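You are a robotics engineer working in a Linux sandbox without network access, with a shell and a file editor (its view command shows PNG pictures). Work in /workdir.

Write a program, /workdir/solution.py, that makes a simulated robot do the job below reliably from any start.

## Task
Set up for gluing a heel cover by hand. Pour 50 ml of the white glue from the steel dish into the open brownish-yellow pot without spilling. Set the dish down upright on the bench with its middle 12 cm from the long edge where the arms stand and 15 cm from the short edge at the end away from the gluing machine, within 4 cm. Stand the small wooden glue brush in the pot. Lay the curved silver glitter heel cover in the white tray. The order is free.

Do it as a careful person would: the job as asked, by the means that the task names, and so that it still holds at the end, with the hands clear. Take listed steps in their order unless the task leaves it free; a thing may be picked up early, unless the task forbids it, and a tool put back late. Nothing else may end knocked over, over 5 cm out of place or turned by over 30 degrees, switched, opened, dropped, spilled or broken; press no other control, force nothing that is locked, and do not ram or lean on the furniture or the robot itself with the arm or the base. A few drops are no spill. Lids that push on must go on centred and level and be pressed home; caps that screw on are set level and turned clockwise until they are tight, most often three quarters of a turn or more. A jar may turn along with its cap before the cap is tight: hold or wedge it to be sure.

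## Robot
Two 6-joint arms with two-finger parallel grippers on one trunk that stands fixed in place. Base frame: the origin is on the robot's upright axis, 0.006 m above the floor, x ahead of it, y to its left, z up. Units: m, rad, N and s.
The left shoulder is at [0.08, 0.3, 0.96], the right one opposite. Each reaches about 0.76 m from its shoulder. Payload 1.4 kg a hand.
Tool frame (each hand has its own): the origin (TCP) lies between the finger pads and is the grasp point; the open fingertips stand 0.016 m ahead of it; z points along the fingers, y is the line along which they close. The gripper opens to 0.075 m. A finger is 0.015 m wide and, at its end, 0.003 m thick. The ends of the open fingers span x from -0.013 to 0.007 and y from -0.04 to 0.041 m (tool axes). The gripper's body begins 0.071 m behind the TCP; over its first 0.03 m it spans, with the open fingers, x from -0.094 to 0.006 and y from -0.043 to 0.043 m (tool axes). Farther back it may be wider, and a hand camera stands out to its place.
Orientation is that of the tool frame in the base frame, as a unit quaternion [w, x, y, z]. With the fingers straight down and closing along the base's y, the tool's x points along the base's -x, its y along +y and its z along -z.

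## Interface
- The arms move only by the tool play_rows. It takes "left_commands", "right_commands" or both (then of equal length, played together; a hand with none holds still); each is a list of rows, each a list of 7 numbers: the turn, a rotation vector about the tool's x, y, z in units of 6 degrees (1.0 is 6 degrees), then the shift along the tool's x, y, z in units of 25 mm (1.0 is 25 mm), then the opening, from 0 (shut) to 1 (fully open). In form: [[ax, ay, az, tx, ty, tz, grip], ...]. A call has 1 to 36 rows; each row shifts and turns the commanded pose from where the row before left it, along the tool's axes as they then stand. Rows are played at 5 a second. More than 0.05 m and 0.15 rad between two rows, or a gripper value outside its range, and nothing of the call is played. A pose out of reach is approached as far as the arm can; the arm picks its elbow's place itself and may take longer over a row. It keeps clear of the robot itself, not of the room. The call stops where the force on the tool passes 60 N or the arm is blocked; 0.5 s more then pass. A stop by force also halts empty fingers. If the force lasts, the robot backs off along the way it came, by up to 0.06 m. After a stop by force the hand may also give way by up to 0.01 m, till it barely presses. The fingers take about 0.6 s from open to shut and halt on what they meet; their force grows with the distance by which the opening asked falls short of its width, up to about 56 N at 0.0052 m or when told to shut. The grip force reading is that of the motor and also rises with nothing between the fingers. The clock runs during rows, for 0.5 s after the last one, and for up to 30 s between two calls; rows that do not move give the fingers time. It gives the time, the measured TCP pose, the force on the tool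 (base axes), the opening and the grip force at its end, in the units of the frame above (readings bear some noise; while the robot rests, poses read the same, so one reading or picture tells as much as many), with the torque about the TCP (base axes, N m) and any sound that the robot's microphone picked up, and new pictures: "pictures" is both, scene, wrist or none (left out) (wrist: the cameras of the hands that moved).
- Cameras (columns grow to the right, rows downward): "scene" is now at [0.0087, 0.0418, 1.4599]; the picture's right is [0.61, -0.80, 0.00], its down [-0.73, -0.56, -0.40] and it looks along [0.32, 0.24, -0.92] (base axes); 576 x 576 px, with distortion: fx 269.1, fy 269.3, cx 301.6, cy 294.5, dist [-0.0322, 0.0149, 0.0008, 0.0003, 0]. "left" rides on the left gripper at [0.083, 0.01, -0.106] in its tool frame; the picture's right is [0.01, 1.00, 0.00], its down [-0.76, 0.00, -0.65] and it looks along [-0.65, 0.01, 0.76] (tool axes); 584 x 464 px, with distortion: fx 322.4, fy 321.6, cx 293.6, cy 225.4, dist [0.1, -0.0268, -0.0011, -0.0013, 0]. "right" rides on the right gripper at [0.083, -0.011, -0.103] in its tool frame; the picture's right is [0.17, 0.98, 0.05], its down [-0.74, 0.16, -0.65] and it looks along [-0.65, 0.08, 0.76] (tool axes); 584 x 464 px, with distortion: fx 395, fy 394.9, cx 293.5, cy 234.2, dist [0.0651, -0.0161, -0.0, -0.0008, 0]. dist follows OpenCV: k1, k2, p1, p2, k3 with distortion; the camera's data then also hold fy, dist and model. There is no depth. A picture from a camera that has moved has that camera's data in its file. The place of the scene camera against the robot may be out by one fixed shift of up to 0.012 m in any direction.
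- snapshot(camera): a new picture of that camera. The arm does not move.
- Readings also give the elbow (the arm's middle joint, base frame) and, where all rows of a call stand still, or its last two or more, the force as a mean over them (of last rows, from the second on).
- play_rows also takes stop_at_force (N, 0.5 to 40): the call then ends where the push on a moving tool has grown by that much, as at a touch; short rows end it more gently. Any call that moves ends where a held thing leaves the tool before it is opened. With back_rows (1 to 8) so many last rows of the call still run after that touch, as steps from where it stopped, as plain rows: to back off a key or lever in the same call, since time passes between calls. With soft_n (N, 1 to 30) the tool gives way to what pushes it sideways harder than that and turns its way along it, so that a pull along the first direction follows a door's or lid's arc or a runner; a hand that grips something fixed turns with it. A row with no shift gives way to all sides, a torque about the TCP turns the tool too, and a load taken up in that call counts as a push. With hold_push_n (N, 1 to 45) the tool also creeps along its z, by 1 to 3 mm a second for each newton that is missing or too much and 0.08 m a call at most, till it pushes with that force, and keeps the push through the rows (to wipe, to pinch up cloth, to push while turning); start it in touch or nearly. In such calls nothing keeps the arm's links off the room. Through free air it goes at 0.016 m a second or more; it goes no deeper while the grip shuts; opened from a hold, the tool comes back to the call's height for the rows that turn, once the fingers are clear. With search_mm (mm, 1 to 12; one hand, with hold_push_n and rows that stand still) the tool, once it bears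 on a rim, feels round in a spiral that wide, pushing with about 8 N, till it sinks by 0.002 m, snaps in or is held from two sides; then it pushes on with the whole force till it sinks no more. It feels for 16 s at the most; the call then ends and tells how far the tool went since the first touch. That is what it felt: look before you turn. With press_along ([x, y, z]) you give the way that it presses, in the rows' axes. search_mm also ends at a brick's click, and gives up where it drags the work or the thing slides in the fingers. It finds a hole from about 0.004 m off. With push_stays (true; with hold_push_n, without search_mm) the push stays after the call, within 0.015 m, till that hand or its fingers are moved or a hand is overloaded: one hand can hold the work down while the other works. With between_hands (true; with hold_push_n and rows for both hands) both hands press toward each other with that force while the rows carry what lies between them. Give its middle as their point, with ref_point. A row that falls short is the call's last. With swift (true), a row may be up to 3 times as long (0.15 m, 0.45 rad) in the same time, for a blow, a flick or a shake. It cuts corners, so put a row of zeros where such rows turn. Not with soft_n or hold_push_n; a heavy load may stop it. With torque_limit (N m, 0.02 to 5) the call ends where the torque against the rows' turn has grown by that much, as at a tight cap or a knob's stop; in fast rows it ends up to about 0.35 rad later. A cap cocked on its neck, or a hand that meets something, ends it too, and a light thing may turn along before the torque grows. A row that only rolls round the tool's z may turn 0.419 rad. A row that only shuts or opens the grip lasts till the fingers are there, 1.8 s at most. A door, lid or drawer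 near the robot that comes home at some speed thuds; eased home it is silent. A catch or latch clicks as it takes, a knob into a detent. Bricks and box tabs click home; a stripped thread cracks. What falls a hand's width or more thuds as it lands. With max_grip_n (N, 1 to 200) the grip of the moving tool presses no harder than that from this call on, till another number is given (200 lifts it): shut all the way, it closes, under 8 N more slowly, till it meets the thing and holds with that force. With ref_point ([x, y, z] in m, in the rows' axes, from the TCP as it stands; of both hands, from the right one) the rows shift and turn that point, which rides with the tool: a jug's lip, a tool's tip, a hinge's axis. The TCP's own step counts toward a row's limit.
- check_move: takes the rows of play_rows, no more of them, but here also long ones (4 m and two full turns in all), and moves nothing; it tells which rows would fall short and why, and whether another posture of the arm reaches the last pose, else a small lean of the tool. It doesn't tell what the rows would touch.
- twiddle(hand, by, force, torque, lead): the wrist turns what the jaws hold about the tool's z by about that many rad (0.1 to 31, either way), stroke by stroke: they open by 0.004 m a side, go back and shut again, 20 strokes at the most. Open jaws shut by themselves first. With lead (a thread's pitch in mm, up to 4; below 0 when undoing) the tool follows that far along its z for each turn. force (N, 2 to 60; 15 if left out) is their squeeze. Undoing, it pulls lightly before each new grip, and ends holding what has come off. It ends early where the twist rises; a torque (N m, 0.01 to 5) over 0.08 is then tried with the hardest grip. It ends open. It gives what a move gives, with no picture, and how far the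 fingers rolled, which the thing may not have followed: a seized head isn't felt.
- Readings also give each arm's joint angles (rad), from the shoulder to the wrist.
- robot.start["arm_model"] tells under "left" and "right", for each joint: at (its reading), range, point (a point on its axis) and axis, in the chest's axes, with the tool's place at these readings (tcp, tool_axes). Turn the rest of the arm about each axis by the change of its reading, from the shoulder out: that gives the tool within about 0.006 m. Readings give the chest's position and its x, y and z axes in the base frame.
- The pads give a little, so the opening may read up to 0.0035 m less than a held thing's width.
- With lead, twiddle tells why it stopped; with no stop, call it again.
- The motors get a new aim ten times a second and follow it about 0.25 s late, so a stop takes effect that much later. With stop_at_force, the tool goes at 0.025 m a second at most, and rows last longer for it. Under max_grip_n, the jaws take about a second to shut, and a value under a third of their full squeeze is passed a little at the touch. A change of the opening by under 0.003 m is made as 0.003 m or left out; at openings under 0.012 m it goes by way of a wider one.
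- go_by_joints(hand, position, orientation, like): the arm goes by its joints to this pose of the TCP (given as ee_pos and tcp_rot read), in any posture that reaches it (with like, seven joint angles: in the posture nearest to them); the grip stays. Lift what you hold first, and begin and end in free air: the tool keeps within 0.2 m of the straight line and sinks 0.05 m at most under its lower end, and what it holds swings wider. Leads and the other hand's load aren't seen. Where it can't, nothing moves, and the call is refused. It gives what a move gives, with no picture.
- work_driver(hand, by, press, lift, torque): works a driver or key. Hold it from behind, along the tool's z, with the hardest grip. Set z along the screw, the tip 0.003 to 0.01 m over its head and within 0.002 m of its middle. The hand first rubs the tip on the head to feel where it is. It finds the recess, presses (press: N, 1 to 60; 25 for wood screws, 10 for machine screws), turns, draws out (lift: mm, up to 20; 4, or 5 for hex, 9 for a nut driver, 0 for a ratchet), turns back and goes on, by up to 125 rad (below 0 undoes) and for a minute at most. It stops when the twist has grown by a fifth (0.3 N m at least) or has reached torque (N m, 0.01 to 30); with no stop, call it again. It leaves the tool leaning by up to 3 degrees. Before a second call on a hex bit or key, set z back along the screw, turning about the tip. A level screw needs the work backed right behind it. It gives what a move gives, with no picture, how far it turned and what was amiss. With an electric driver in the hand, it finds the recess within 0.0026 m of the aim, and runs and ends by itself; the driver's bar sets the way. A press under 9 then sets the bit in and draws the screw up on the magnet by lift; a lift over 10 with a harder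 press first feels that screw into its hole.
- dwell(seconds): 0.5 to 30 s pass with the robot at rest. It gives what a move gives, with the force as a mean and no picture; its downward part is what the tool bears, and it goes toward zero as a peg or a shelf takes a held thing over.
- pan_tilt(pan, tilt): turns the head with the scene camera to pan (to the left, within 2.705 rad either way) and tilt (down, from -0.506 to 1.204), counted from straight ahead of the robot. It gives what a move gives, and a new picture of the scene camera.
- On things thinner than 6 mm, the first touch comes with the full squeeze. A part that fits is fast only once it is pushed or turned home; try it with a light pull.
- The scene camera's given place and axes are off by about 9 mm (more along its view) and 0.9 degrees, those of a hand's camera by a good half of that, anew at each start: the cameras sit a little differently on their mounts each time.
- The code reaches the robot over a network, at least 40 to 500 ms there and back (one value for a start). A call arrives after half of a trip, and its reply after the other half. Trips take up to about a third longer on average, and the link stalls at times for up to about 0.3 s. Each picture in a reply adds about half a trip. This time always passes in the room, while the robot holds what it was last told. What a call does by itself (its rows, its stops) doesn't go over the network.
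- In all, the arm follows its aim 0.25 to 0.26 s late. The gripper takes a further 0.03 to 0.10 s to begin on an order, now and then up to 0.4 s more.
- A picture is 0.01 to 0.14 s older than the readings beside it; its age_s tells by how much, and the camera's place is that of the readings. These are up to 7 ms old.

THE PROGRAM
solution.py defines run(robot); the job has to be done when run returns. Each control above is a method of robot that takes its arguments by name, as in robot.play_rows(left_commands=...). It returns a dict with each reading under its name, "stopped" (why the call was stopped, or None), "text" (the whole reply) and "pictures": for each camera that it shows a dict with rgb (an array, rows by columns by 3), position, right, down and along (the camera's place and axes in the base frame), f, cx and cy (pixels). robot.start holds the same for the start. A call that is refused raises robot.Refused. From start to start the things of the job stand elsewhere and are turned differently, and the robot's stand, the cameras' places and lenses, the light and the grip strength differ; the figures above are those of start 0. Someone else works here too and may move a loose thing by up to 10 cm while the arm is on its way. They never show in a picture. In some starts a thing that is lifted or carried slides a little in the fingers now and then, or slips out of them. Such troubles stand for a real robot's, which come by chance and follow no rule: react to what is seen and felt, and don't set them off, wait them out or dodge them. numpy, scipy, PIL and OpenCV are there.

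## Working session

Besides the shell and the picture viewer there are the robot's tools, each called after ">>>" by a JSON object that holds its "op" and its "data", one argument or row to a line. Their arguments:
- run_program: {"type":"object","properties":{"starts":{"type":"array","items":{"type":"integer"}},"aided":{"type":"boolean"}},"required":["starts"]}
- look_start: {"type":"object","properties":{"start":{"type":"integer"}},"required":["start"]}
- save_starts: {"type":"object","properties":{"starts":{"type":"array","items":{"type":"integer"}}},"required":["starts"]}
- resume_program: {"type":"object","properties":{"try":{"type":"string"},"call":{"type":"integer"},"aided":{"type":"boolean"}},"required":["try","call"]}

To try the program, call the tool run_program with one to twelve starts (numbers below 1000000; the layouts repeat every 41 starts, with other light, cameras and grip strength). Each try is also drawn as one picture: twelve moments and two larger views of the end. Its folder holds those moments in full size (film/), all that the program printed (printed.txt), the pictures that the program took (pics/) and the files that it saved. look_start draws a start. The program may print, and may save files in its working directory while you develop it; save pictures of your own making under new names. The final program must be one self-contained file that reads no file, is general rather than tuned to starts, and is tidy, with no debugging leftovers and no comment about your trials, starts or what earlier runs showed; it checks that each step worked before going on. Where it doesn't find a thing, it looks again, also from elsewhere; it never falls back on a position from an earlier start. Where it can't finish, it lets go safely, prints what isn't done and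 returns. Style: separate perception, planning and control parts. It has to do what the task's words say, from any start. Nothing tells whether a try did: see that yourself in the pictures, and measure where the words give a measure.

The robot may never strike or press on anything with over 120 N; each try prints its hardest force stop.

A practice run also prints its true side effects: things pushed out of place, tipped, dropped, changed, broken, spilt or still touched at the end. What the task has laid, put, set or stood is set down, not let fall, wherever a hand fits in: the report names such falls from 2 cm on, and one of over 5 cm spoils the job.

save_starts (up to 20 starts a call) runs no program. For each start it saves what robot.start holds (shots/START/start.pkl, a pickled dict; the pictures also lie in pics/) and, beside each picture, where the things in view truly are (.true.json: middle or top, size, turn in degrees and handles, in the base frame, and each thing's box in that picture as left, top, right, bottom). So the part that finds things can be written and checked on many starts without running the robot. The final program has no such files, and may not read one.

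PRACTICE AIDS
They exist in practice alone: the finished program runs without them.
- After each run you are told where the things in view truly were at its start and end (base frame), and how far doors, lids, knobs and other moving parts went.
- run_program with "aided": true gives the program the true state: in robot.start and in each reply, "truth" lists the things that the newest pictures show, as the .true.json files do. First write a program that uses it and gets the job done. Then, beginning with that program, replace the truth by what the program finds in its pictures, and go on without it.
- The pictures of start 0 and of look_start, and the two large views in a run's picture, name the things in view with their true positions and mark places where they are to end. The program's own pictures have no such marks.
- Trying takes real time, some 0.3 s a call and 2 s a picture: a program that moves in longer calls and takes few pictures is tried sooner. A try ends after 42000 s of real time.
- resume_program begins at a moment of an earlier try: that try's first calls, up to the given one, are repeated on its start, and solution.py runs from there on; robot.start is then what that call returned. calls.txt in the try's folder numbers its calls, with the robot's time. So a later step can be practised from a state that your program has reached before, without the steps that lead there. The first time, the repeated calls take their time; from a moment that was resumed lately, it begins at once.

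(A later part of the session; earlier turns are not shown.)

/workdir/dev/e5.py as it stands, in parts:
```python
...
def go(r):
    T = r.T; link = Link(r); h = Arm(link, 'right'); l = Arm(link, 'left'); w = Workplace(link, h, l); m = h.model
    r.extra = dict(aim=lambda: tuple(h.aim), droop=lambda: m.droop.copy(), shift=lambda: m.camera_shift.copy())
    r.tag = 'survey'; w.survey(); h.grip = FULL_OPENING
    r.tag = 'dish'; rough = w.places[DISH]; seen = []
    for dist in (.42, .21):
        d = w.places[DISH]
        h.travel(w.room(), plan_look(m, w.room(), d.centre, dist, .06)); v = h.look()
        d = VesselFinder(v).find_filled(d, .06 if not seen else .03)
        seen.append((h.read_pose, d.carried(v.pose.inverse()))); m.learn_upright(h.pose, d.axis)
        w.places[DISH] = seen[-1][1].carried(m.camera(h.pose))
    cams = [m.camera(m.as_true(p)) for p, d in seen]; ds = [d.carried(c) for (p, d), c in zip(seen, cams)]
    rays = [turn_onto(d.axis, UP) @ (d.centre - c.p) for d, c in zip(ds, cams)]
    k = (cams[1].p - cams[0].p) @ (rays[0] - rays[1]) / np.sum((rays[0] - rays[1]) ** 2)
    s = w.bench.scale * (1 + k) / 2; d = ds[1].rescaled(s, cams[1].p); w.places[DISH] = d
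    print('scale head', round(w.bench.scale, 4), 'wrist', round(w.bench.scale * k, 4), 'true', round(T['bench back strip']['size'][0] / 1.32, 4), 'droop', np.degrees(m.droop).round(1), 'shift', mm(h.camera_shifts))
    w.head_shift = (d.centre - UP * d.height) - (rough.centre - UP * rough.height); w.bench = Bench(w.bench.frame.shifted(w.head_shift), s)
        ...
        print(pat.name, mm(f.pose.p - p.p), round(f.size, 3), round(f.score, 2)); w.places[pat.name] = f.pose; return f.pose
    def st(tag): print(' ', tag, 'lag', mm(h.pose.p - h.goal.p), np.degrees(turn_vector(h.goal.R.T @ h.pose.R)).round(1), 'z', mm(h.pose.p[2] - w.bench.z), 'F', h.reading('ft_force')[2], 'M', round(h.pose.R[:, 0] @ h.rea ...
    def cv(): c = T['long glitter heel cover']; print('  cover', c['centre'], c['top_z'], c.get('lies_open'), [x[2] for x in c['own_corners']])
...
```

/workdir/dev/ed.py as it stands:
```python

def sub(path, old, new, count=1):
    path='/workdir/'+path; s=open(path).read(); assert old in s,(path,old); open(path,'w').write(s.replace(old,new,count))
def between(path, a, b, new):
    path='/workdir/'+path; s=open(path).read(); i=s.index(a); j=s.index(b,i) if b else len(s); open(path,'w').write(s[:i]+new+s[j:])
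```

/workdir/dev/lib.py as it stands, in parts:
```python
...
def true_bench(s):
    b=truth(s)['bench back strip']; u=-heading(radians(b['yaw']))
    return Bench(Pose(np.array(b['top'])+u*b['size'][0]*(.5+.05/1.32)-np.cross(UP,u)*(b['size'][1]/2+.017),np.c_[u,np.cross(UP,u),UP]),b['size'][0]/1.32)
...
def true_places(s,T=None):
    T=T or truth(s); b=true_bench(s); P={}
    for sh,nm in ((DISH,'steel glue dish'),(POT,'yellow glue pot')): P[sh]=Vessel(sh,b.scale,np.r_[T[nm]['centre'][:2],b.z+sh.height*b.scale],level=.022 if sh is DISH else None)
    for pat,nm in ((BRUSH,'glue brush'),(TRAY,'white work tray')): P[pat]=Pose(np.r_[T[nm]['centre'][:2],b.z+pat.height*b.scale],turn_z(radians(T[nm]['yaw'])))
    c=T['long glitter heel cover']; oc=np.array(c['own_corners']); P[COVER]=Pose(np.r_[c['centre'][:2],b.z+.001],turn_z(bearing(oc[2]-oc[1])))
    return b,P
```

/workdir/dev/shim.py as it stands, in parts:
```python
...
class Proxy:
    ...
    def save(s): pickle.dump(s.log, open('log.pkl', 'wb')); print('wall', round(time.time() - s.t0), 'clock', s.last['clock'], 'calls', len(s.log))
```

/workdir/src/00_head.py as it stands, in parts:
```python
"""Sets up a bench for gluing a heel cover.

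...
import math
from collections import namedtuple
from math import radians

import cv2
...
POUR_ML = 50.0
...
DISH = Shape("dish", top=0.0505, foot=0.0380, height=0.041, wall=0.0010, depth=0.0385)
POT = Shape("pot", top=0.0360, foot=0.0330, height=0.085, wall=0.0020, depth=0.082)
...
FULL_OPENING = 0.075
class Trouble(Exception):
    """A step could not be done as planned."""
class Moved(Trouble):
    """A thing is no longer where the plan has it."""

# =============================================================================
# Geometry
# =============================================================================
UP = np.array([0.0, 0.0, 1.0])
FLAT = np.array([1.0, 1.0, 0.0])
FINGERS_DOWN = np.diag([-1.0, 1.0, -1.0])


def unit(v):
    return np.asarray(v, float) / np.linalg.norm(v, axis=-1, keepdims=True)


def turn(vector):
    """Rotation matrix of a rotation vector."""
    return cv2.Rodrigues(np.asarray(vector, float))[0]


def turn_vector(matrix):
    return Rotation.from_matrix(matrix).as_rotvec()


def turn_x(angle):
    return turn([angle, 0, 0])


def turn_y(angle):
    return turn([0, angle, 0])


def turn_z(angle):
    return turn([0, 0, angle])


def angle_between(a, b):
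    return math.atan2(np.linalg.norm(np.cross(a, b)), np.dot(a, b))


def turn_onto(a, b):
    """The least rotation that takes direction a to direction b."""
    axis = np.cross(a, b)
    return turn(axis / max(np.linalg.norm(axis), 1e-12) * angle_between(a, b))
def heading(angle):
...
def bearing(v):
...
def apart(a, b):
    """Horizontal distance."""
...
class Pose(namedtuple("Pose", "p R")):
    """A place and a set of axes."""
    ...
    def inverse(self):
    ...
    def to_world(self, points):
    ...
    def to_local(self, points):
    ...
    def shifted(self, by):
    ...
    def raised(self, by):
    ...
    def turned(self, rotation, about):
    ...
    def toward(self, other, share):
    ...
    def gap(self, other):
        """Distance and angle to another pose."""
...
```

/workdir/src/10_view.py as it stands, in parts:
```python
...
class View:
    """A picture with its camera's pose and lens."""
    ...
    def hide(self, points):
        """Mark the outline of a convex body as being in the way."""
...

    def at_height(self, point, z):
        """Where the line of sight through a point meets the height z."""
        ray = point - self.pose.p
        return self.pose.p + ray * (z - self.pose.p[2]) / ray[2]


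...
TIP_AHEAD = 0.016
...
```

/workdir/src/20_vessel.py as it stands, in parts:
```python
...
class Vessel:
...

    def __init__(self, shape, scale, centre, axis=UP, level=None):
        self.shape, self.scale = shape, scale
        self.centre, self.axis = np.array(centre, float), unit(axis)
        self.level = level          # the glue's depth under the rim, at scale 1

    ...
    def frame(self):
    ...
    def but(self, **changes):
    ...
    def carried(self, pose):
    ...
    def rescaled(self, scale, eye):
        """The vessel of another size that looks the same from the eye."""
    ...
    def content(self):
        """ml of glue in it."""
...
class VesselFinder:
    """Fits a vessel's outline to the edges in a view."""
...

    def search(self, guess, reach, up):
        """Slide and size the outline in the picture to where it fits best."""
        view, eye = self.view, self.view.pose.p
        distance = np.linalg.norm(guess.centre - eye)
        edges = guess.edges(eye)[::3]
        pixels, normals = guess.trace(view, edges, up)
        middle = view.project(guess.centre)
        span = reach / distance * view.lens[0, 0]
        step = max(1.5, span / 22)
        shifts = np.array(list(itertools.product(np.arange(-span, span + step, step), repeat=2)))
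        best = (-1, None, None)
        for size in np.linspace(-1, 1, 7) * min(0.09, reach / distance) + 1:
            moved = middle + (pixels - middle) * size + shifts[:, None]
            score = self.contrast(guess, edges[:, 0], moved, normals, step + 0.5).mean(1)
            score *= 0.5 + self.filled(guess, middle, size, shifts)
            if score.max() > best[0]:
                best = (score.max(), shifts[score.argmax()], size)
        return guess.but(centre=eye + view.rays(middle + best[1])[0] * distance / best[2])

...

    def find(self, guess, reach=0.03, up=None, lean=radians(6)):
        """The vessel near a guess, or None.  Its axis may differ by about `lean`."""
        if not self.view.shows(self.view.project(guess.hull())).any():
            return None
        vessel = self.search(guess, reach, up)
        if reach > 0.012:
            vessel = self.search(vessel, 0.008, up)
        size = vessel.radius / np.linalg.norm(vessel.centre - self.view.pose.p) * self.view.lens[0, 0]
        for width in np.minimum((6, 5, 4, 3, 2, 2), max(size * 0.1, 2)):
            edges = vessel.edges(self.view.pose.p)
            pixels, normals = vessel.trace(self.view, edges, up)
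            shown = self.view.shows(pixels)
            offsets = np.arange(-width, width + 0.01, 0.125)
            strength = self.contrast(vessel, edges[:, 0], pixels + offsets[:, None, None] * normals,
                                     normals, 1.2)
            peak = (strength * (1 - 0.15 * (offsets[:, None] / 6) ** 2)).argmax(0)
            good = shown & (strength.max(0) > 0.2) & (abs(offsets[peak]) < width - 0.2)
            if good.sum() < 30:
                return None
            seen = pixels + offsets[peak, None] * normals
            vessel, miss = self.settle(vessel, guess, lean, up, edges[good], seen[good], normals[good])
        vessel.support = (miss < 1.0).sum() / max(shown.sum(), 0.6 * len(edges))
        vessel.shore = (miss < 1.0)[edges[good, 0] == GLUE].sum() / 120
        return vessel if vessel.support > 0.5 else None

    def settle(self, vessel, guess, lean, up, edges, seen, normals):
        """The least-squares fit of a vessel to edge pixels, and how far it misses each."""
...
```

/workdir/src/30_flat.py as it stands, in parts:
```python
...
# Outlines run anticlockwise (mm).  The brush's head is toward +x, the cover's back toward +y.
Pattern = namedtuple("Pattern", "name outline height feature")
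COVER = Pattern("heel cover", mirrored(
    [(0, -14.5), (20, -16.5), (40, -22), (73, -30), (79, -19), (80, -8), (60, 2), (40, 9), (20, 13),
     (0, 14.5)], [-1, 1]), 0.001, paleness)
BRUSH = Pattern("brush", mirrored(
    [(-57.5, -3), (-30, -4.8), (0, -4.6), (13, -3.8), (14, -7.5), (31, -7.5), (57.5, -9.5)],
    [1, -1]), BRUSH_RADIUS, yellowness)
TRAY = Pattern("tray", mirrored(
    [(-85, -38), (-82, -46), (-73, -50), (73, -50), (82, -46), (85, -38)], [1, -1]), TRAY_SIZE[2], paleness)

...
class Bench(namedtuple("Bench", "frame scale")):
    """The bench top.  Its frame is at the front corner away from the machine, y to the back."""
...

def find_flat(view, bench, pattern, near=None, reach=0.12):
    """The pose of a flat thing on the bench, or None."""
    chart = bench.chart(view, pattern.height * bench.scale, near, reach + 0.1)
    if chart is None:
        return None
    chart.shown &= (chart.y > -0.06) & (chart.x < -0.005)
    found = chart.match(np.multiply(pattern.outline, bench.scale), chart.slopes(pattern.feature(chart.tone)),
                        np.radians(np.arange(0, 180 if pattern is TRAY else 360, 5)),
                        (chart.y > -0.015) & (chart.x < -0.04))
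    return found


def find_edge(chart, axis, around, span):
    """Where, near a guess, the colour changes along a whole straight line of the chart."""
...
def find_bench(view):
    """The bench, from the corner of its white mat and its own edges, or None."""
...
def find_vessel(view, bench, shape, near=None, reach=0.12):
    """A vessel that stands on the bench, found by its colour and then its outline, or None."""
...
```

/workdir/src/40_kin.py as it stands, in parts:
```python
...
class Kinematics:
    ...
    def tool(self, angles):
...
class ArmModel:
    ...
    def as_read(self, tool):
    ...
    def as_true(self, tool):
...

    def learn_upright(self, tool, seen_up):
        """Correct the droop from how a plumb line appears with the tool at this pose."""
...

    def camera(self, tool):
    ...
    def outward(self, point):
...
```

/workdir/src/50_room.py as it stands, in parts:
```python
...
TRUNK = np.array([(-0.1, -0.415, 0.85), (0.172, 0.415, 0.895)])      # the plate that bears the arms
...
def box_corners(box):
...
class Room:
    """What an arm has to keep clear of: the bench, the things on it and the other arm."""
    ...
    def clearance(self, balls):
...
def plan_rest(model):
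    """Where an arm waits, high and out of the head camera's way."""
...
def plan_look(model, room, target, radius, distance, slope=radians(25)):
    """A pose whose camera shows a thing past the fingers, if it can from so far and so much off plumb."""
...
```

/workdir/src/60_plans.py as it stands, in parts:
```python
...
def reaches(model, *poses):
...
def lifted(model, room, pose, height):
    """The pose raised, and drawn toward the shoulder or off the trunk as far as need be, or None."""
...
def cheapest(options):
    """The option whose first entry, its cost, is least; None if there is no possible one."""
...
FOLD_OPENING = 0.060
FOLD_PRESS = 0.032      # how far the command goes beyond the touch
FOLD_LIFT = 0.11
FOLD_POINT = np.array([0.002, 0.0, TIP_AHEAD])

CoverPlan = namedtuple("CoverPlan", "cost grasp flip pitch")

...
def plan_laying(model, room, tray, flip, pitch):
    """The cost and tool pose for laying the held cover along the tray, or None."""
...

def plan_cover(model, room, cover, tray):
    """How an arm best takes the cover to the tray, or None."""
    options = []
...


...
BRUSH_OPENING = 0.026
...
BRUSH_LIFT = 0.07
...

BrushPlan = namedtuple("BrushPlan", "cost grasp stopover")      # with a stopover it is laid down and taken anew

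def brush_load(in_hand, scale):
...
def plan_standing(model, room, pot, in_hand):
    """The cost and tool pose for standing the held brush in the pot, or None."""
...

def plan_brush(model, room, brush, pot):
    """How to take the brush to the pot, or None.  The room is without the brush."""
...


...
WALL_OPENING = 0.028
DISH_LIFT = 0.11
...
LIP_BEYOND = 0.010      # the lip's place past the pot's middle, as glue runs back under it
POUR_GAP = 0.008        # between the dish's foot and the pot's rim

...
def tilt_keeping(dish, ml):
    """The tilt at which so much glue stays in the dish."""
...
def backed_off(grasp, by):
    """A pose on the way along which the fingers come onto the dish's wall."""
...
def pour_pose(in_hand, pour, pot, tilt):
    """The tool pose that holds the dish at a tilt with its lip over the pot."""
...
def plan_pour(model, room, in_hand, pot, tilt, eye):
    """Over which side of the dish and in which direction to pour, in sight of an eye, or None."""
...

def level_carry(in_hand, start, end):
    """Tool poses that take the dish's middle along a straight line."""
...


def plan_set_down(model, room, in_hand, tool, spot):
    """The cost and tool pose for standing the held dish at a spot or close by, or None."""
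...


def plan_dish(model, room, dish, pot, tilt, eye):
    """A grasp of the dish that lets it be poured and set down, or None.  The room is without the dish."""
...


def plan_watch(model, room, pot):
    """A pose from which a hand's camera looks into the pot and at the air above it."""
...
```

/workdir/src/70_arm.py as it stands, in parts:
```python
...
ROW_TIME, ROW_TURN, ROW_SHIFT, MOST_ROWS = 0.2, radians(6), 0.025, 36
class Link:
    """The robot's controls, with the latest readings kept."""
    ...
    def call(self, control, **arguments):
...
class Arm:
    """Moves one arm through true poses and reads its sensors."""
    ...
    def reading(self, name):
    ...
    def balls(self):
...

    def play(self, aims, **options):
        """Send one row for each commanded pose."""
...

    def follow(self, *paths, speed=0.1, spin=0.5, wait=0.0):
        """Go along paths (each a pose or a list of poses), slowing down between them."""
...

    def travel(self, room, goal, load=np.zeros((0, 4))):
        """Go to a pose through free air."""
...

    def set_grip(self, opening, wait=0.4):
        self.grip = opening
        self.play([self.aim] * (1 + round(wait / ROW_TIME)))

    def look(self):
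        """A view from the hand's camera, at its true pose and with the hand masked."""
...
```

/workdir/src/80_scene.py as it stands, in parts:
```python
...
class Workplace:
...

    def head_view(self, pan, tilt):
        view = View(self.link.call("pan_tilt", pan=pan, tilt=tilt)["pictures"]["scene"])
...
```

```bash
cd /workdir/dev && python - <<'E'
from ed import *
sub('src/30_flat.py','''    return found


def find_edge''','''    return found if found.score > pattern.least else None


def find_edge''')
sub('src/30_flat.py','"name outline height feature"','"name outline height feature least"')
sub('src/30_flat.py','0.001, paleness)','0.001, paleness, 0.55)')
sub('src/30_flat.py','BRUSH_RADIUS, yellowness)','BRUSH_RADIUS, yellowness, 0.5)')
sub('src/30_flat.py','TRAY_SIZE[2], paleness)','TRAY_SIZE[2], paleness, 0.5)')
between('src/70_arm.py','    def play(self','    def follow(','''    def play(self, aims):
        """Send one row for each commanded pose."""
        for first in range(0, len(aims), MOST_ROWS):
            rows = []
            for aim in aims[first:first + MOST_ROWS]:
                step, self.aim = self.aim.inverse() @ aim, aim
                rows.append(np.r_[turn_vector(step.R) / ROW_TURN, step.p / ROW_SHIFT,
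                                  np.clip(self.grip / FULL_OPENING, 0, 1)].tolist())
            reply = self.link.call("play_rows", **{f"{self.side}_commands": rows})
            if reply["stopped"] or "out of reach" in reply["text"]:
                self.stay()
                raise Trouble(f"the {self.side} arm stopped: {reply['stopped'] or 'out of reach'}")

    def stay(self):
        """Make the present pose the commanded one."""
        self.aim, self.trim = self.read_pose, np.zeros(3)
        with suppress(Trouble):
            self.link.call("go_by_joints", hand=self.side, position=self.reading("ee_pos"),
                           orientation=self.reading("tcp_rot"), like=self.reading("joint angles"))

''')
sub('src/70_arm.py','''    def set_grip(self, opening, wait=0.4):
        self.grip = opening
        self.play([self.aim] * (1 + round(wait / ROW_TIME)))
''','''    def touch_down(self, pose, beyond):
        """Sink to a pose, and at most so far beyond it, till the hand just bears on something."""
        self.follow(pose.raised(0.010), speed=0.05)
        self.settle()
        for depth in np.arange(0.004, beyond + 1e-6, 0.004):
            self.follow(pose.raised(-depth), speed=0.025)
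            borne = self.pose.p[2] - self.goal.p[2]
            if borne > 0.0035:
                self.follow(self.goal.raised(borne - 0.002))
                return True
        return False

    def press_evenly(self, depth):
        """Press down, and lean sideways till both fingertips bear alike."""
        self.follow(self.goal.raised(-depth), speed=0.04)
        moments = []
        while len(moments) < 12 and (len(moments) < 3 or abs(np.mean(moments[-3:])) > 0.07):
            moments.append(self.pose.R[:, 0] @ self.reading("moment"))
            lean = turn(self.pose.R[:, 0] * np.clip(0.045 * moments[-1], -0.018, 0.018))
            self.follow(self.goal.turned(lean, self.goal.to_world(FOLD_POINT)))

    def set_grip(self, opening, step=FULL_OPENING):
        """Open or shut the fingers, in steps if it has to be gentle."""
        count = max(1, math.ceil(abs(opening - self.grip) / step))
        for self.grip in np.linspace(self.grip, opening, count + 1)[1:]:
            self.play([self.aim])
        self.play([self.aim])
''')
sub('src/00_head.py','from collections import namedtuple\n','from collections import namedtuple\nfrom contextlib import suppress\n')
between('src/60_plans.py','def level_carry(','def plan_set_down','''def level_carry(model, room, in_hand, start, end):
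    """Tool poses that take the dish, level and high over the bench, to above a pose."""
    first, last = (model.kinematics.angles(model.as_read(pose)) for pose in (start, end))
    if first is None or last is None:
        raise Trouble("a pose is out of reach")
    ends = np.array([pose.to_world(in_hand.centre) for pose in (start, end)])
    ends[:, 2] = np.maximum(ends[:, 2], room.bench.z + in_hand.height + DISH_LIFT)
    poses = []
    for angles, centre in zip(np.linspace(first, last, 16), np.linspace(*ends, 16)):
        axes = model.as_true(model.kinematics.tool(angles)).R
        axes = turn_onto(axes @ in_hand.axis, UP) @ axes
        pose = Pose(centre - axes @ in_hand.centre, axes)
        nearer = (pose.shifted(-heading(model.outward(pose.p)) * by) for by in np.arange(0, 0.12, 0.005))
        poses.append(next((option for option in nearer if reaches(model, option)), None))
        if poses[-1] is None or room.clearance(model.balls(poses[-1], 0.0)) < 0:
            raise Trouble("no clear way for the dish")
    return poses


''')
sub('src/60_plans.py','POUR_GAP = 0.008 ','POUR_GAP = 0.010 ')
open('/workdir/src/80_scene.py','w').write('''# =============================================================================
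# The job
# =============================================================================
THINGS = (DISH, POT, COVER, BRUSH, TRAY)
HEAD_TURNS = [(-0.2, 1.0), (-0.55, 0.9), (0.2, 1.1)]     # pan and tilt
# How large each thing is, and from how far a hand's camera looks at it.
LOOKS = {DISH: (0.06, 0.21), POT: (0.065, 0.24), COVER: (0.08, 0.27), BRUSH: (0.065, 0.25), TRAY: (0.09, 0.34)}


class Workplace:
    """Keeps what is known of the bench and its things, and looks to keep it true."""

    def __init__(self, robot):
        self.link = Link(robot)
        self.hand, self.other = Arm(self.link, "right"), Arm(self.link, "left")
        self.bench = None
        self.places = {}                    # a Vessel or a Pose for each thing that is on the bench
        self.head_shift = np.zeros(3)       # brings the head camera into line with the hand's

    def room(self, arm, *without):
        still = self.other if arm is self.hand else self.hand
        return Room(self.bench, {t: place for t, place in self.places.items() if t not in without}, still.balls)

    def rest(self, arm):
        if arm.goal.gap(plan_rest(arm.model))[0] > 0.03:
            arm.travel(self.room(arm), plan_rest(arm.model))

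    def head_view(self, pan, tilt):
        view = View(self.link.call("pan_tilt", pan=pan, tilt=tilt)["pictures"]["scene"])
        view.hide(box_corners(TRUNK))
        view.hide_balls(np.vstack([self.hand.balls, self.other.balls]))
        view.pose = view.pose.shifted(self.head_shift)
        return view

    def find(self, view, thing, anywhere=False):
        """Where a view shows a thing, or None."""
        known = None if anywhere else self.places.get(thing)
        if isinstance(thing, Pattern):
            found = find_flat(view, self.bench, thing, known and known.p)
            return found and found.pose
        close = known and (VesselFinder(view).find_filled if thing is DISH else VesselFinder(view).find)(known)
        return close if close and close.support > 0.65 else find_vessel(view, self.bench, thing, known and known.p)

    def note(self, view, thing, place):
        """Keep a place; a vessel stands upright, and on the bench if its size tells its distance badly."""
        if isinstance(place, Vessel):
            place = place.but(axis=UP)
            if np.linalg.norm(place.centre - view.pose.p) > 0.45:
                place.centre = view.at_height(place.centre, self.bench.z + place.height)
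        self.places[thing] = place

    def sight(self, arm, thing):
        """Look for a thing from where a hand is, and return the view if it is there.

        A vessel also serves as a plumb line for the arm.
        """
        view = arm.look()
        place = self.find(view, thing)
        if place is None:
            return None
        if isinstance(place, Vessel):
            if angle_between(place.axis, UP) > radians(12):
                return None
            place = place.carried(view.pose.inverse())
            arm.model.learn_upright(arm.pose, view.pose.R @ place.axis)
            view.pose = arm.model.camera(arm.pose)
            place = place.carried(view.pose)
        self.note(view, thing, place)
        return view

    def face(self, arm, target, radius, distance):
        arm.grip = FULL_OPENING
        arm.travel(self.room(arm), plan_look(arm.model, self.room(arm), target, radius, distance))

    def inspect(self, arm, thing, distance=None):
        """Measure a thing's place with an empty hand's camera, and return the view."""
        radius, usual = LOOKS[thing]
        for _ in range(3):
            if thing not in self.places:
                self.survey([thing])
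            expected = self.places[thing].p
            self.face(arm, expected, radius, distance or usual)
            view = self.sight(arm, thing)
            if view and apart(expected, self.places[thing].p) < 0.15 * (distance or usual):
                return view
            if view is None:
                self.face(arm, expected, radius + 0.06, 0.42)
                if not self.sight(arm, thing):
                    self.survey([thing])
        raise Trouble(f"the {thing.name} can't be made out from close by")

    def survey(self, things):
        """Find things with the head camera, or else with the hands' cameras along the bench."""
        self.rest(self.other)
        self.rest(self.hand)
        missing = list(things)
        for view in self.overviews():
            for thing in list(missing):
                place = self.find(view, thing, anywhere=True)
                if place is not None:
                    self.note(view, thing, place)
                    missing.remove(thing)
            if not missing:
                return
        raise Trouble(f"the {missing[0].name} is not to be found")

    def overviews(self):
        for pan, tilt in HEAD_TURNS:
            view = self.head_view(pan, tilt)
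            self.bench = self.bench or find_bench(view)
            if self.bench:
                yield view
        if self.bench is None:
            raise Trouble("the bench is not to be found")
        for arm, along in ((self.other, (-0.75, -0.9)), (self.hand, (-0.5, -0.25))):
            for x in along:
                self.face(arm, self.bench.frame.to_world([x, 0.11, 0]), 0.12, 0.42)
                yield arm.look()
            self.rest(arm)

    def calibrate(self):
        """Measure the workplace's size, and the head camera's error, by two looks at the dish."""
        hand, rough, sights = self.hand, self.places[DISH], []
        for distance in (0.42, 0.21):
            view = self.inspect(hand, DISH, distance)
            sights.append((hand.read_pose, self.places[DISH].centre - view.pose.p))
        far, near = (hand.model.camera(hand.model.as_true(pose)).p for pose, _ in sights)
        apparent = sights[0][1] - sights[1][1]
        size = np.clip((near - far) @ apparent / (apparent @ apparent), 0.94, 1.06)
        scale = self.bench.scale * (1 + size) / 2
        dish = self.places.pop(DISH).rescaled(scale, near)
        shift = dish.foot - rough.foot
        self.head_shift = shift if np.linalg.norm(shift) < 0.05 else shift * UP
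        self.bench = Bench(self.bench.frame.shifted(self.head_shift), scale)
        self.places = {thing: place.shifted(self.head_shift) for thing, place in self.places.items()}
        self.places.update({DISH: dish, POT: self.places[POT].but(scale=scale)})

    def home_in(self, arm, thing, goal, *stages):
        """Near a goal at a thing by stages, looking at each, and return the goal as corrected."""
        for stage in stages:
            for _ in range(4):
                arm.follow(stage(goal))
                arm.settle(0.003)
                before = self.places[thing]
                if not self.sight(arm, thing) or apart(before.p, self.places[thing].p) > 0.02:
                    raise Moved(f"the {thing.name} is not where it was")
                now = self.places[thing]
                goal = now @ before.inverse() @ goal if isinstance(now, Pose) else goal.shifted(now.p - before.p)
                if goal.gap(arm.pose)[1] > 0.35:
                    raise Moved(f"the {thing.name} has turned")
                if np.linalg.norm(now.p - before.p) < 0.005:
                    break
        return goal

    def watch_pot(self):
        """Have the other hand look into the pot, and bring that arm into line with what is known."""
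        other, known = self.other, self.places[POT]
        other.grip = FULL_OPENING
        other.travel(self.room(other), plan_watch(other.model, self.room(other), known))
        view = self.sight(other, POT)
        if not view or apart(known.p, self.places[POT].p) > 0.025:
            raise Moved("the pot is not where it was")
        other.model.offset = other.model.offset + known.p - self.places[POT].p
        self.places[POT] = known

    def check_pot(self, *hulls):
        """A view from the watching hand, in which the pot has to stand where it stood."""
        view, known = self.other.look(), self.places[POT]
        view.hide_balls(self.hand.balls)
        clear = copy.copy(view)
        clear.hidden = view.hidden.copy()
        for hull in hulls:
            clear.hide(hull)
        if VesselFinder(clear).displacement(known) > 0.007:
            raise Moved("the pot is not where it was")
        return view


''')
sub('src/10_view.py','''    def at_height(''','''    def hide_balls(self, balls):
        corners = unit(np.array([c for c in itertools.product((-1, 0, 1), repeat=3) if any(c)]))
        for ball in balls:
            if self.pose.to_local(ball[:3])[2] > ball[3]:
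                self.hide(ball[:3] + corners * ball[3])

    def at_height(''')
sub('src/20_vessel.py','''    def find(self, guess''','''    def displacement(self, vessel):
        """How far across the line of sight a vessel is from its known place."""
        eye = self.view.pose.p
        best = self.search(vessel.but(level=None), 0.025, None, sizes=1)
        return angle_between(best.centre - eye, vessel.centre - eye) * np.linalg.norm(vessel.centre - eye)

    def find(self, guess''')
sub('src/20_vessel.py','def search(self, guess, reach, up):','def search(self, guess, reach, up, sizes=7):')
sub('src/20_vessel.py','np.linspace(-1, 1, 7) * min(0.09, reach / distance) + 1','(np.arange(sizes) - sizes // 2) / 3 * min(0.09, reach / distance) + 1')
open('/workdir/src/90_job.py','w').write('''class Step:
    """A part of the job that can be tried again."""

    words = ""

    def __init__(self, work):
        self.work, self.arm, self.done = work, work.hand, False

    def withdraw(self, *without):
        """Take the empty hand up, clear of the things."""
        arm = self.arm
        rise = self.work.bench.z + 0.12 - arm.goal.p[2]
        if rise > 0.01:
            arm.follow(lifted(arm.model, self.work.room(arm, *without), arm.goal, rise) or arm.goal.raised(0.03))


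class LayCover(Step):
    words = "laying the heel cover in the tray"

    def do(self):
        work = self.work
        options = [(plan.cost + 0.3 * (arm is work.other), arm) for arm in (work.hand, work.other)
                   for plan in [self.plan(arm)] if plan]
        arm = self.arm = cheapest(options)[1] if options else work.hand
        if arm is work.other:
            work.inspect(work.hand, POT)
            work.rest(work.hand)
            work.watch_pot()
        else:
            work.rest(work.other)
        work.inspect(arm, TRAY)
        work.inspect(arm, COVER)
        plan = self.pick_up()
        self.lay_down(plan)
        work.inspect(arm, TRAY)

    def plan(self, arm):
        return plan_cover(arm.model, self.work.room(arm), self.work.places[COVER], self.work.places[TRAY])

    def holds(self):
        return self.arm.opening > 0.0012

    def pick_up(self):
        work, arm = self.work, self.arm
        for _ in range(3):
            plan = self.plan(arm)
            if plan is None:
                raise Trouble("no way to take the cover to the tray")
            arm.grip = FOLD_OPENING
            arm.travel(work.room(arm), plan.grasp.raised(0.045))
            grasp = work.home_in(arm, COVER, plan.grasp, lambda pose: pose.raised(0.025))
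            arm.touch_down(grasp, 0.02)
            arm.press_evenly(FOLD_PRESS)
            arm.set_grip(0.0, step=0.01)
            arm.follow(grasp.raised(0.02), lifted(arm.model, work.room(arm), plan.grasp, FOLD_LIFT), speed=0.08)
            if self.holds():
                return plan
            work.inspect(arm, COVER)
        raise Trouble("the cover slides away under the fingers")

    def lay_down(self, plan):
        work, arm = self.work, self.arm
        _, release = plan_laying(arm.model, work.room(arm), work.places[TRAY], plan.flip, plan.pitch)
        above = lifted(arm.model, work.room(arm), release, FOLD_LIFT)
        arm.travel(work.room(arm), above, FOLD_LOAD)
        arm.look()
        arm.follow(release.toward(above, 0.7))
        arm.settle()
        arm.look()
        arm.touch_down(release, 0.012)
        arm.look()
        arm.set_grip(FOLD_OPENING + 0.004, step=0.022)
        arm.follow(above, speed=0.08)


class DishStep(Step):
    """What the steps with the dish have in common."""

    in_hand = None

    def room(self):
        return self.work.room(self.arm, DISH)

    def pick_up(self, grasp):
        work, arm = self.work, self.arm
        arm.grip = WALL_OPENING
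        arm.travel(work.room(arm), backed_off(grasp, 0.07))
        grasp = work.home_in(arm, DISH, grasp, lambda pose: backed_off(pose, 0.055), lambda pose: backed_off(pose, 0.03))
        arm.follow(grasp, speed=0.04)
        arm.settle(0.0015)
        arm.set_grip(0.0, step=0.007)
        self.in_hand = work.places[DISH].carried(arm.pose.inverse())
        arm.follow(grasp.raised(0.03), speed=0.04)
        self.measure_hold()

    def measure_hold(self):
        """See how the dish sits in the fingers."""
        arm = self.arm
        dish = VesselFinder(arm.look()).find(self.in_hand.carried(arm.pose), 0.02, UP)
        if dish is None:
            raise Trouble("the dish is not in the hand")
        self.in_hand = dish.carried(arm.pose.inverse())

    def carry(self, end):
        path = level_carry(self.arm.model, self.room(), self.in_hand, self.arm.goal, end)
        self.arm.trim = np.zeros(3)
        self.arm.follow(path[0], path[1:], end, speed=0.07, spin=0.35)

    def set_down(self, spot):
        work, arm = self.work, self.arm
        plan = plan_set_down(arm.model, self.room(), self.in_hand, arm.goal, spot)
        if plan is None:
            raise Trouble("no way to set the dish down")
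        self.carry(plan[1].raised(0.03))
        arm.look()
        arm.touch_down(plan[1], 0.02)
        work.places[DISH], self.in_hand = self.in_hand.carried(arm.pose).but(axis=UP), None
        arm.set_grip(WALL_OPENING, step=0.01)
        arm.trim = np.zeros(3)
        arm.follow(backed_off(plan[1], 0.04), speed=0.05)
        self.withdraw()


class PourGlue(DishStep):
    words = "pouring 50 ml of glue into the pot"

    def do(self):
        work, arm = self.work, self.arm
        work.rest(work.other)
        work.inspect(arm, POT)
        work.inspect(arm, DISH)
        work.watch_pot()
        dish, pot = work.places[DISH], work.places[POT]
        total = dish.content()
        eye = work.other.model.camera(work.other.pose).p
        most = tilt_keeping(dish, total - POUR_ML - 5)
        plan = plan_dish(arm.model, self.room(), dish, pot, most, eye)
        if plan is None:
            raise Trouble("no way to pour from the dish")
        self.pick_up(plan.grasp)
        pour = plan_pour(arm.model, self.room(), self.in_hand, pot, most, eye) or plan.pour
        self.carry(pour_pose(self.in_hand, pour, pot, 0.0).raised(0.015))
        arm.settle()
        self.measure_hold()
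        work.check_pot(self.in_hand.carried(arm.pose).hull(0.006))
        tilt = 0.0
        for ml in (-18, 15, 30, 40, 50):
            tilts = np.linspace(tilt, tilt_keeping(dish, total - ml), 8)
            tilt = tilts[-1]
            arm.follow([pour_pose(self.in_hand, pour, pot, t) for t in tilts[1:]], speed=0.04,
                       spin=0.15 if ml < 0 else 0.06, wait=0 if ml < 0 else 1.5)
            if ml < 0:
                arm.settle()
            arm.look()
            work.check_pot(self.in_hand.carried(arm.pose).hull(0.006))
        arm.follow([pour_pose(self.in_hand, pour, pot, t) for t in np.linspace(tilt, 0, 10)[1:]], spin=0.3, wait=1.5)
        arm.look()
        work.other.look()
        self.set_down(work.bench.goal)
        work.other.look()
        work.rest(work.other)
        work.inspect(arm, DISH)
        work.inspect(arm, POT)


class StandBrush(Step):
    words = "standing the brush in the pot"

    def do(self):
        work, arm = self.work, self.arm
        work.rest(work.other)
        for _ in range(3):
            work.inspect(arm, BRUSH)
            room = work.room(arm, BRUSH)
            plan = plan_brush(arm.model, room, work.places[BRUSH], work.places[POT])
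            if plan is None:
                raise Trouble("no way to take the brush to the pot")
            in_hand = self.pick_up(plan.grasp)
            if plan.stopover is None:
                return self.stand(in_hand)
            self.lay_down(in_hand, plan.stopover)
        raise Trouble("no hold on the brush that lets it be stood up")

    def pick_up(self, planned):
        work, arm = self.work, self.arm
        arm.grip = BRUSH_OPENING
        arm.travel(work.room(arm), planned.raised(0.04))
        grasp = work.home_in(arm, BRUSH, planned, lambda pose: pose.raised(0.025))
        arm.touch_down(grasp, 0.012)
        arm.set_grip(0.0, step=0.013)
        if not 0.003 < arm.opening < 0.014:
            raise Trouble("the fingers missed the brush")
        in_hand = arm.pose.inverse() @ work.places.pop(BRUSH)
        arm.follow(lifted(arm.model, work.room(arm), planned, BRUSH_LIFT), speed=0.08)
        return in_hand

    def lay_down(self, in_hand, release):
        work, arm = self.work, self.arm
        arm.travel(work.room(arm), release.raised(0.04), brush_load(in_hand, work.bench.scale))
        arm.touch_down(release, 0.016)
        work.places[BRUSH] = arm.pose @ in_hand
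        arm.set_grip(BRUSH_OPENING, step=0.013)
        self.withdraw(BRUSH)

    def stand(self, in_hand):
        work, arm = self.work, self.arm
        work.watch_pot()
        pot = work.places[POT]
        plan = plan_standing(arm.model, work.room(arm), pot, in_hand)
        if plan is None:
            raise Trouble("no way to stand the brush up")
        release = plan[1]
        arm.travel(work.room(arm), release.raised(pot.height + 0.025), brush_load(in_hand, pot.scale))
        arm.follow(release.raised(pot.height + 0.008))
        arm.settle()
        work.check_pot()
        arm.look()
        arm.touch_down(release, 0.004)
        work.check_pot()
        arm.set_grip(BRUSH_OPENING, step=0.009)
        arm.follow(release.shifted(UP * 0.025 - release.R[:, 2] * 0.04), speed=0.06)
        work.other.look()
        work.rest(work.other)
        work.inspect(arm, POT)


def run(robot):
    work = Workplace(robot)
    work.survey(THINGS)
    work.calibrate()
    for step in (LayCover(work), PourGlue(work), StandBrush(work)):
        step.do()
    work.rest(work.other)
    work.rest(work.hand)
''')
sub('src/60_plans.py','''FOLD_POINT = np.array([0.002, 0.0, TIP_AHEAD])
''','''FOLD_POINT = np.array([0.002, 0.0, TIP_AHEAD])
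FOLD_LOAD = np.array([(0.0, side * 0.03, 0.055, 0.025) for side in (-1, 1)])
''')
sub('src/60_plans.py','FOLD_PRESS = 0.032','FOLD_PRESS = 0.026')
E
cat > trace.py <<'E'

# ---- dev trace ----
def mm(v): return (np.asarray(v) * 1000).round(1)
TRUE = {'dish': 'steel glue dish', 'pot': 'yellow glue pot', 'heel cover': 'long glitter heel cover', 'brush': 'glue brush', 'tray': 'white work tray'}
G = {}
def say(*a): print(f"[{len(G['r'].log)-1:3d} {G['r'].last['clock']:6.1f}]", *a)
def hook(cls, name, after=None, before=None):
    f = getattr(cls, name) if isinstance(cls, type) else globals()[name]
    def g(*a, **k):
        if before: before(*a, **k)
        t = time.process_time()
        try: o = f(*a, **k)
        except Trouble as e:
            if not getattr(e, 'said', 0): e.said = 1; say('!!', name, type(e).__name__, e)
            raise
        G['dt'] = time.process_time() - t
        if after:
            try: after(o, *a, **k)
            except Exception as e: print('hook', name, repr(e))
        return o
    if isinstance(cls, type): setattr(cls, name, g)
    else: globals()[name] = g
def vs(v): return f"sup {getattr(v,'support',0):.2f}" + (f" lev {v.level*1000:.1f} ml {v.content():.1f} shore {getattr(v,'shore',0):.2f}" if v.level else '')
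def a_note(o, w, view, thing, place):
    p = w.places[thing]; t = G['r'].T.get(TRUE[thing.name]); c = p.p - UP * (p.height / 2 if isinstance(p, Vessel) else .015 if thing is TRAY else 0)
    say('note', thing.name, c.round(3), 'd', round(np.linalg.norm(view.pose.p - p.p), 2), vs(p) if isinstance(p, Vessel) else f"yaw {np.degrees(bearing(p.R[:,0])):.0f} {G.get('flat')}", 'err', t and mm(c - t['centre']))
def a_flat(o, *a, **k): G['flat'] = o and f'size {o.size:.3f} score {o.score:.2f}'
def st(tag):
    def f(o, h, *a, **k): say(tag, o, h.side, 'lag', mm(h.pose.p - h.goal.p), 'z', mm(h.pose.p[2] - G['w'].bench.z), 'Fz', h.reading('ft_force')[2], 'M', round(h.pose.R[:, 0] @ h.reading('moment'), 2), 'g', mm(h.opening), h.reading('finger_force'))
    return f
def plain(x): return dict(x.__dict__, shape=x.shape.name) if isinstance(x, Vessel) else tuple(x) if x is not None else None
def a_view(v, *a, **k):
    w = G['w']; s = G.get('step')
    G['r'].log[-1][1].update(pose=tuple(v.pose), hidden=np.packbits(v.hidden > 0), bench=w.bench and (tuple(w.bench.frame), w.bench.scale), places={t.name: plain(p) for t, p in w.places.items()},
        tools={h.side: tuple(h.pose) for h in (w.hand, w.other)}, balls=w.hand.balls, in_hand=plain(getattr(s, 'in_hand', None)), T=dict(G['r'].T))
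def b_do(s): G['step'] = s; G['r'].tag = type(s).__name__; say('=====', s.words)
hook(Workplace, '__init__', before=lambda w, r: G.update(w=w)); hook(Workplace, 'note', a_note); hook(None, 'find_flat', a_flat)
hook(Workplace, 'calibrate', lambda o, w: say('scale', round(w.bench.scale, 4), 'true', G['r'].T and round(G['r'].T['bench back strip']['size'][0] / 1.32, 4), 'head', mm(w.head_shift), 'cam', mm(w.hand.camera_shifts).tolist(), 'goal', w.bench.goal))
hook(Workplace, 'sight', lambda o, w, arm, t: o or say('not seen', t.name))
hook(Workplace, 'watch_pot', lambda o, w: say('watch offset', mm(w.other.model.offset), 'cam', mm(w.other.camera_shifts).tolist()))
hook(Workplace, 'home_in'); hook(Workplace, 'check_pot'); hook(Arm, 'play'); hook(Arm, 'follow')
hook(ArmModel, 'learn_upright', lambda o, m, *a: print('     droop', np.degrees(m.droop).round(1)))
hook(VesselFinder, 'displacement', lambda o, *a: say('pot displaced', mm(o)))
hook(Arm, 'look', a_view); hook(Workplace, 'head_view', a_view)
for n in ('touch_down', 'press_evenly', 'set_grip'): hook(Arm, n, st(n))
hook(DishStep, 'measure_hold', lambda o, s, *a: say('hold', mm(s.in_hand.centre), 'axis', s.arm.pose.R @ s.in_hand.axis, vs(s.in_hand)))
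for n in ('plan_cover', 'plan_brush', 'plan_dish'): hook(None, n, lambda o, *a, n=n: say(n, o and (round(float(o.cost), 2), round(np.degrees(angle_between(o.grasp.R[:, 2], -UP))), bool(getattr(o, 'stopover', 0))), f"{G['dt']:.1f}s"))
def subclasses(c): return [x for s in c.__subclasses__() for x in [s] + subclasses(s)]
for c in subclasses(Step):
    if 'do' in c.__dict__: hook(c, 'do', before=b_do)
job = run
def extra(w): pass
def run(robot):
    r = G['r'] = Proxy(robot)
    try: job(r); r.tag = 'extra'; extra(G['w'])
    except Exception: traceback.print_exc(file=__import__('sys').stdout)
    finally: r.save()
E
cd ..; dev/build.sh shim.py trace.py
```

```text
1913 solution.py
```

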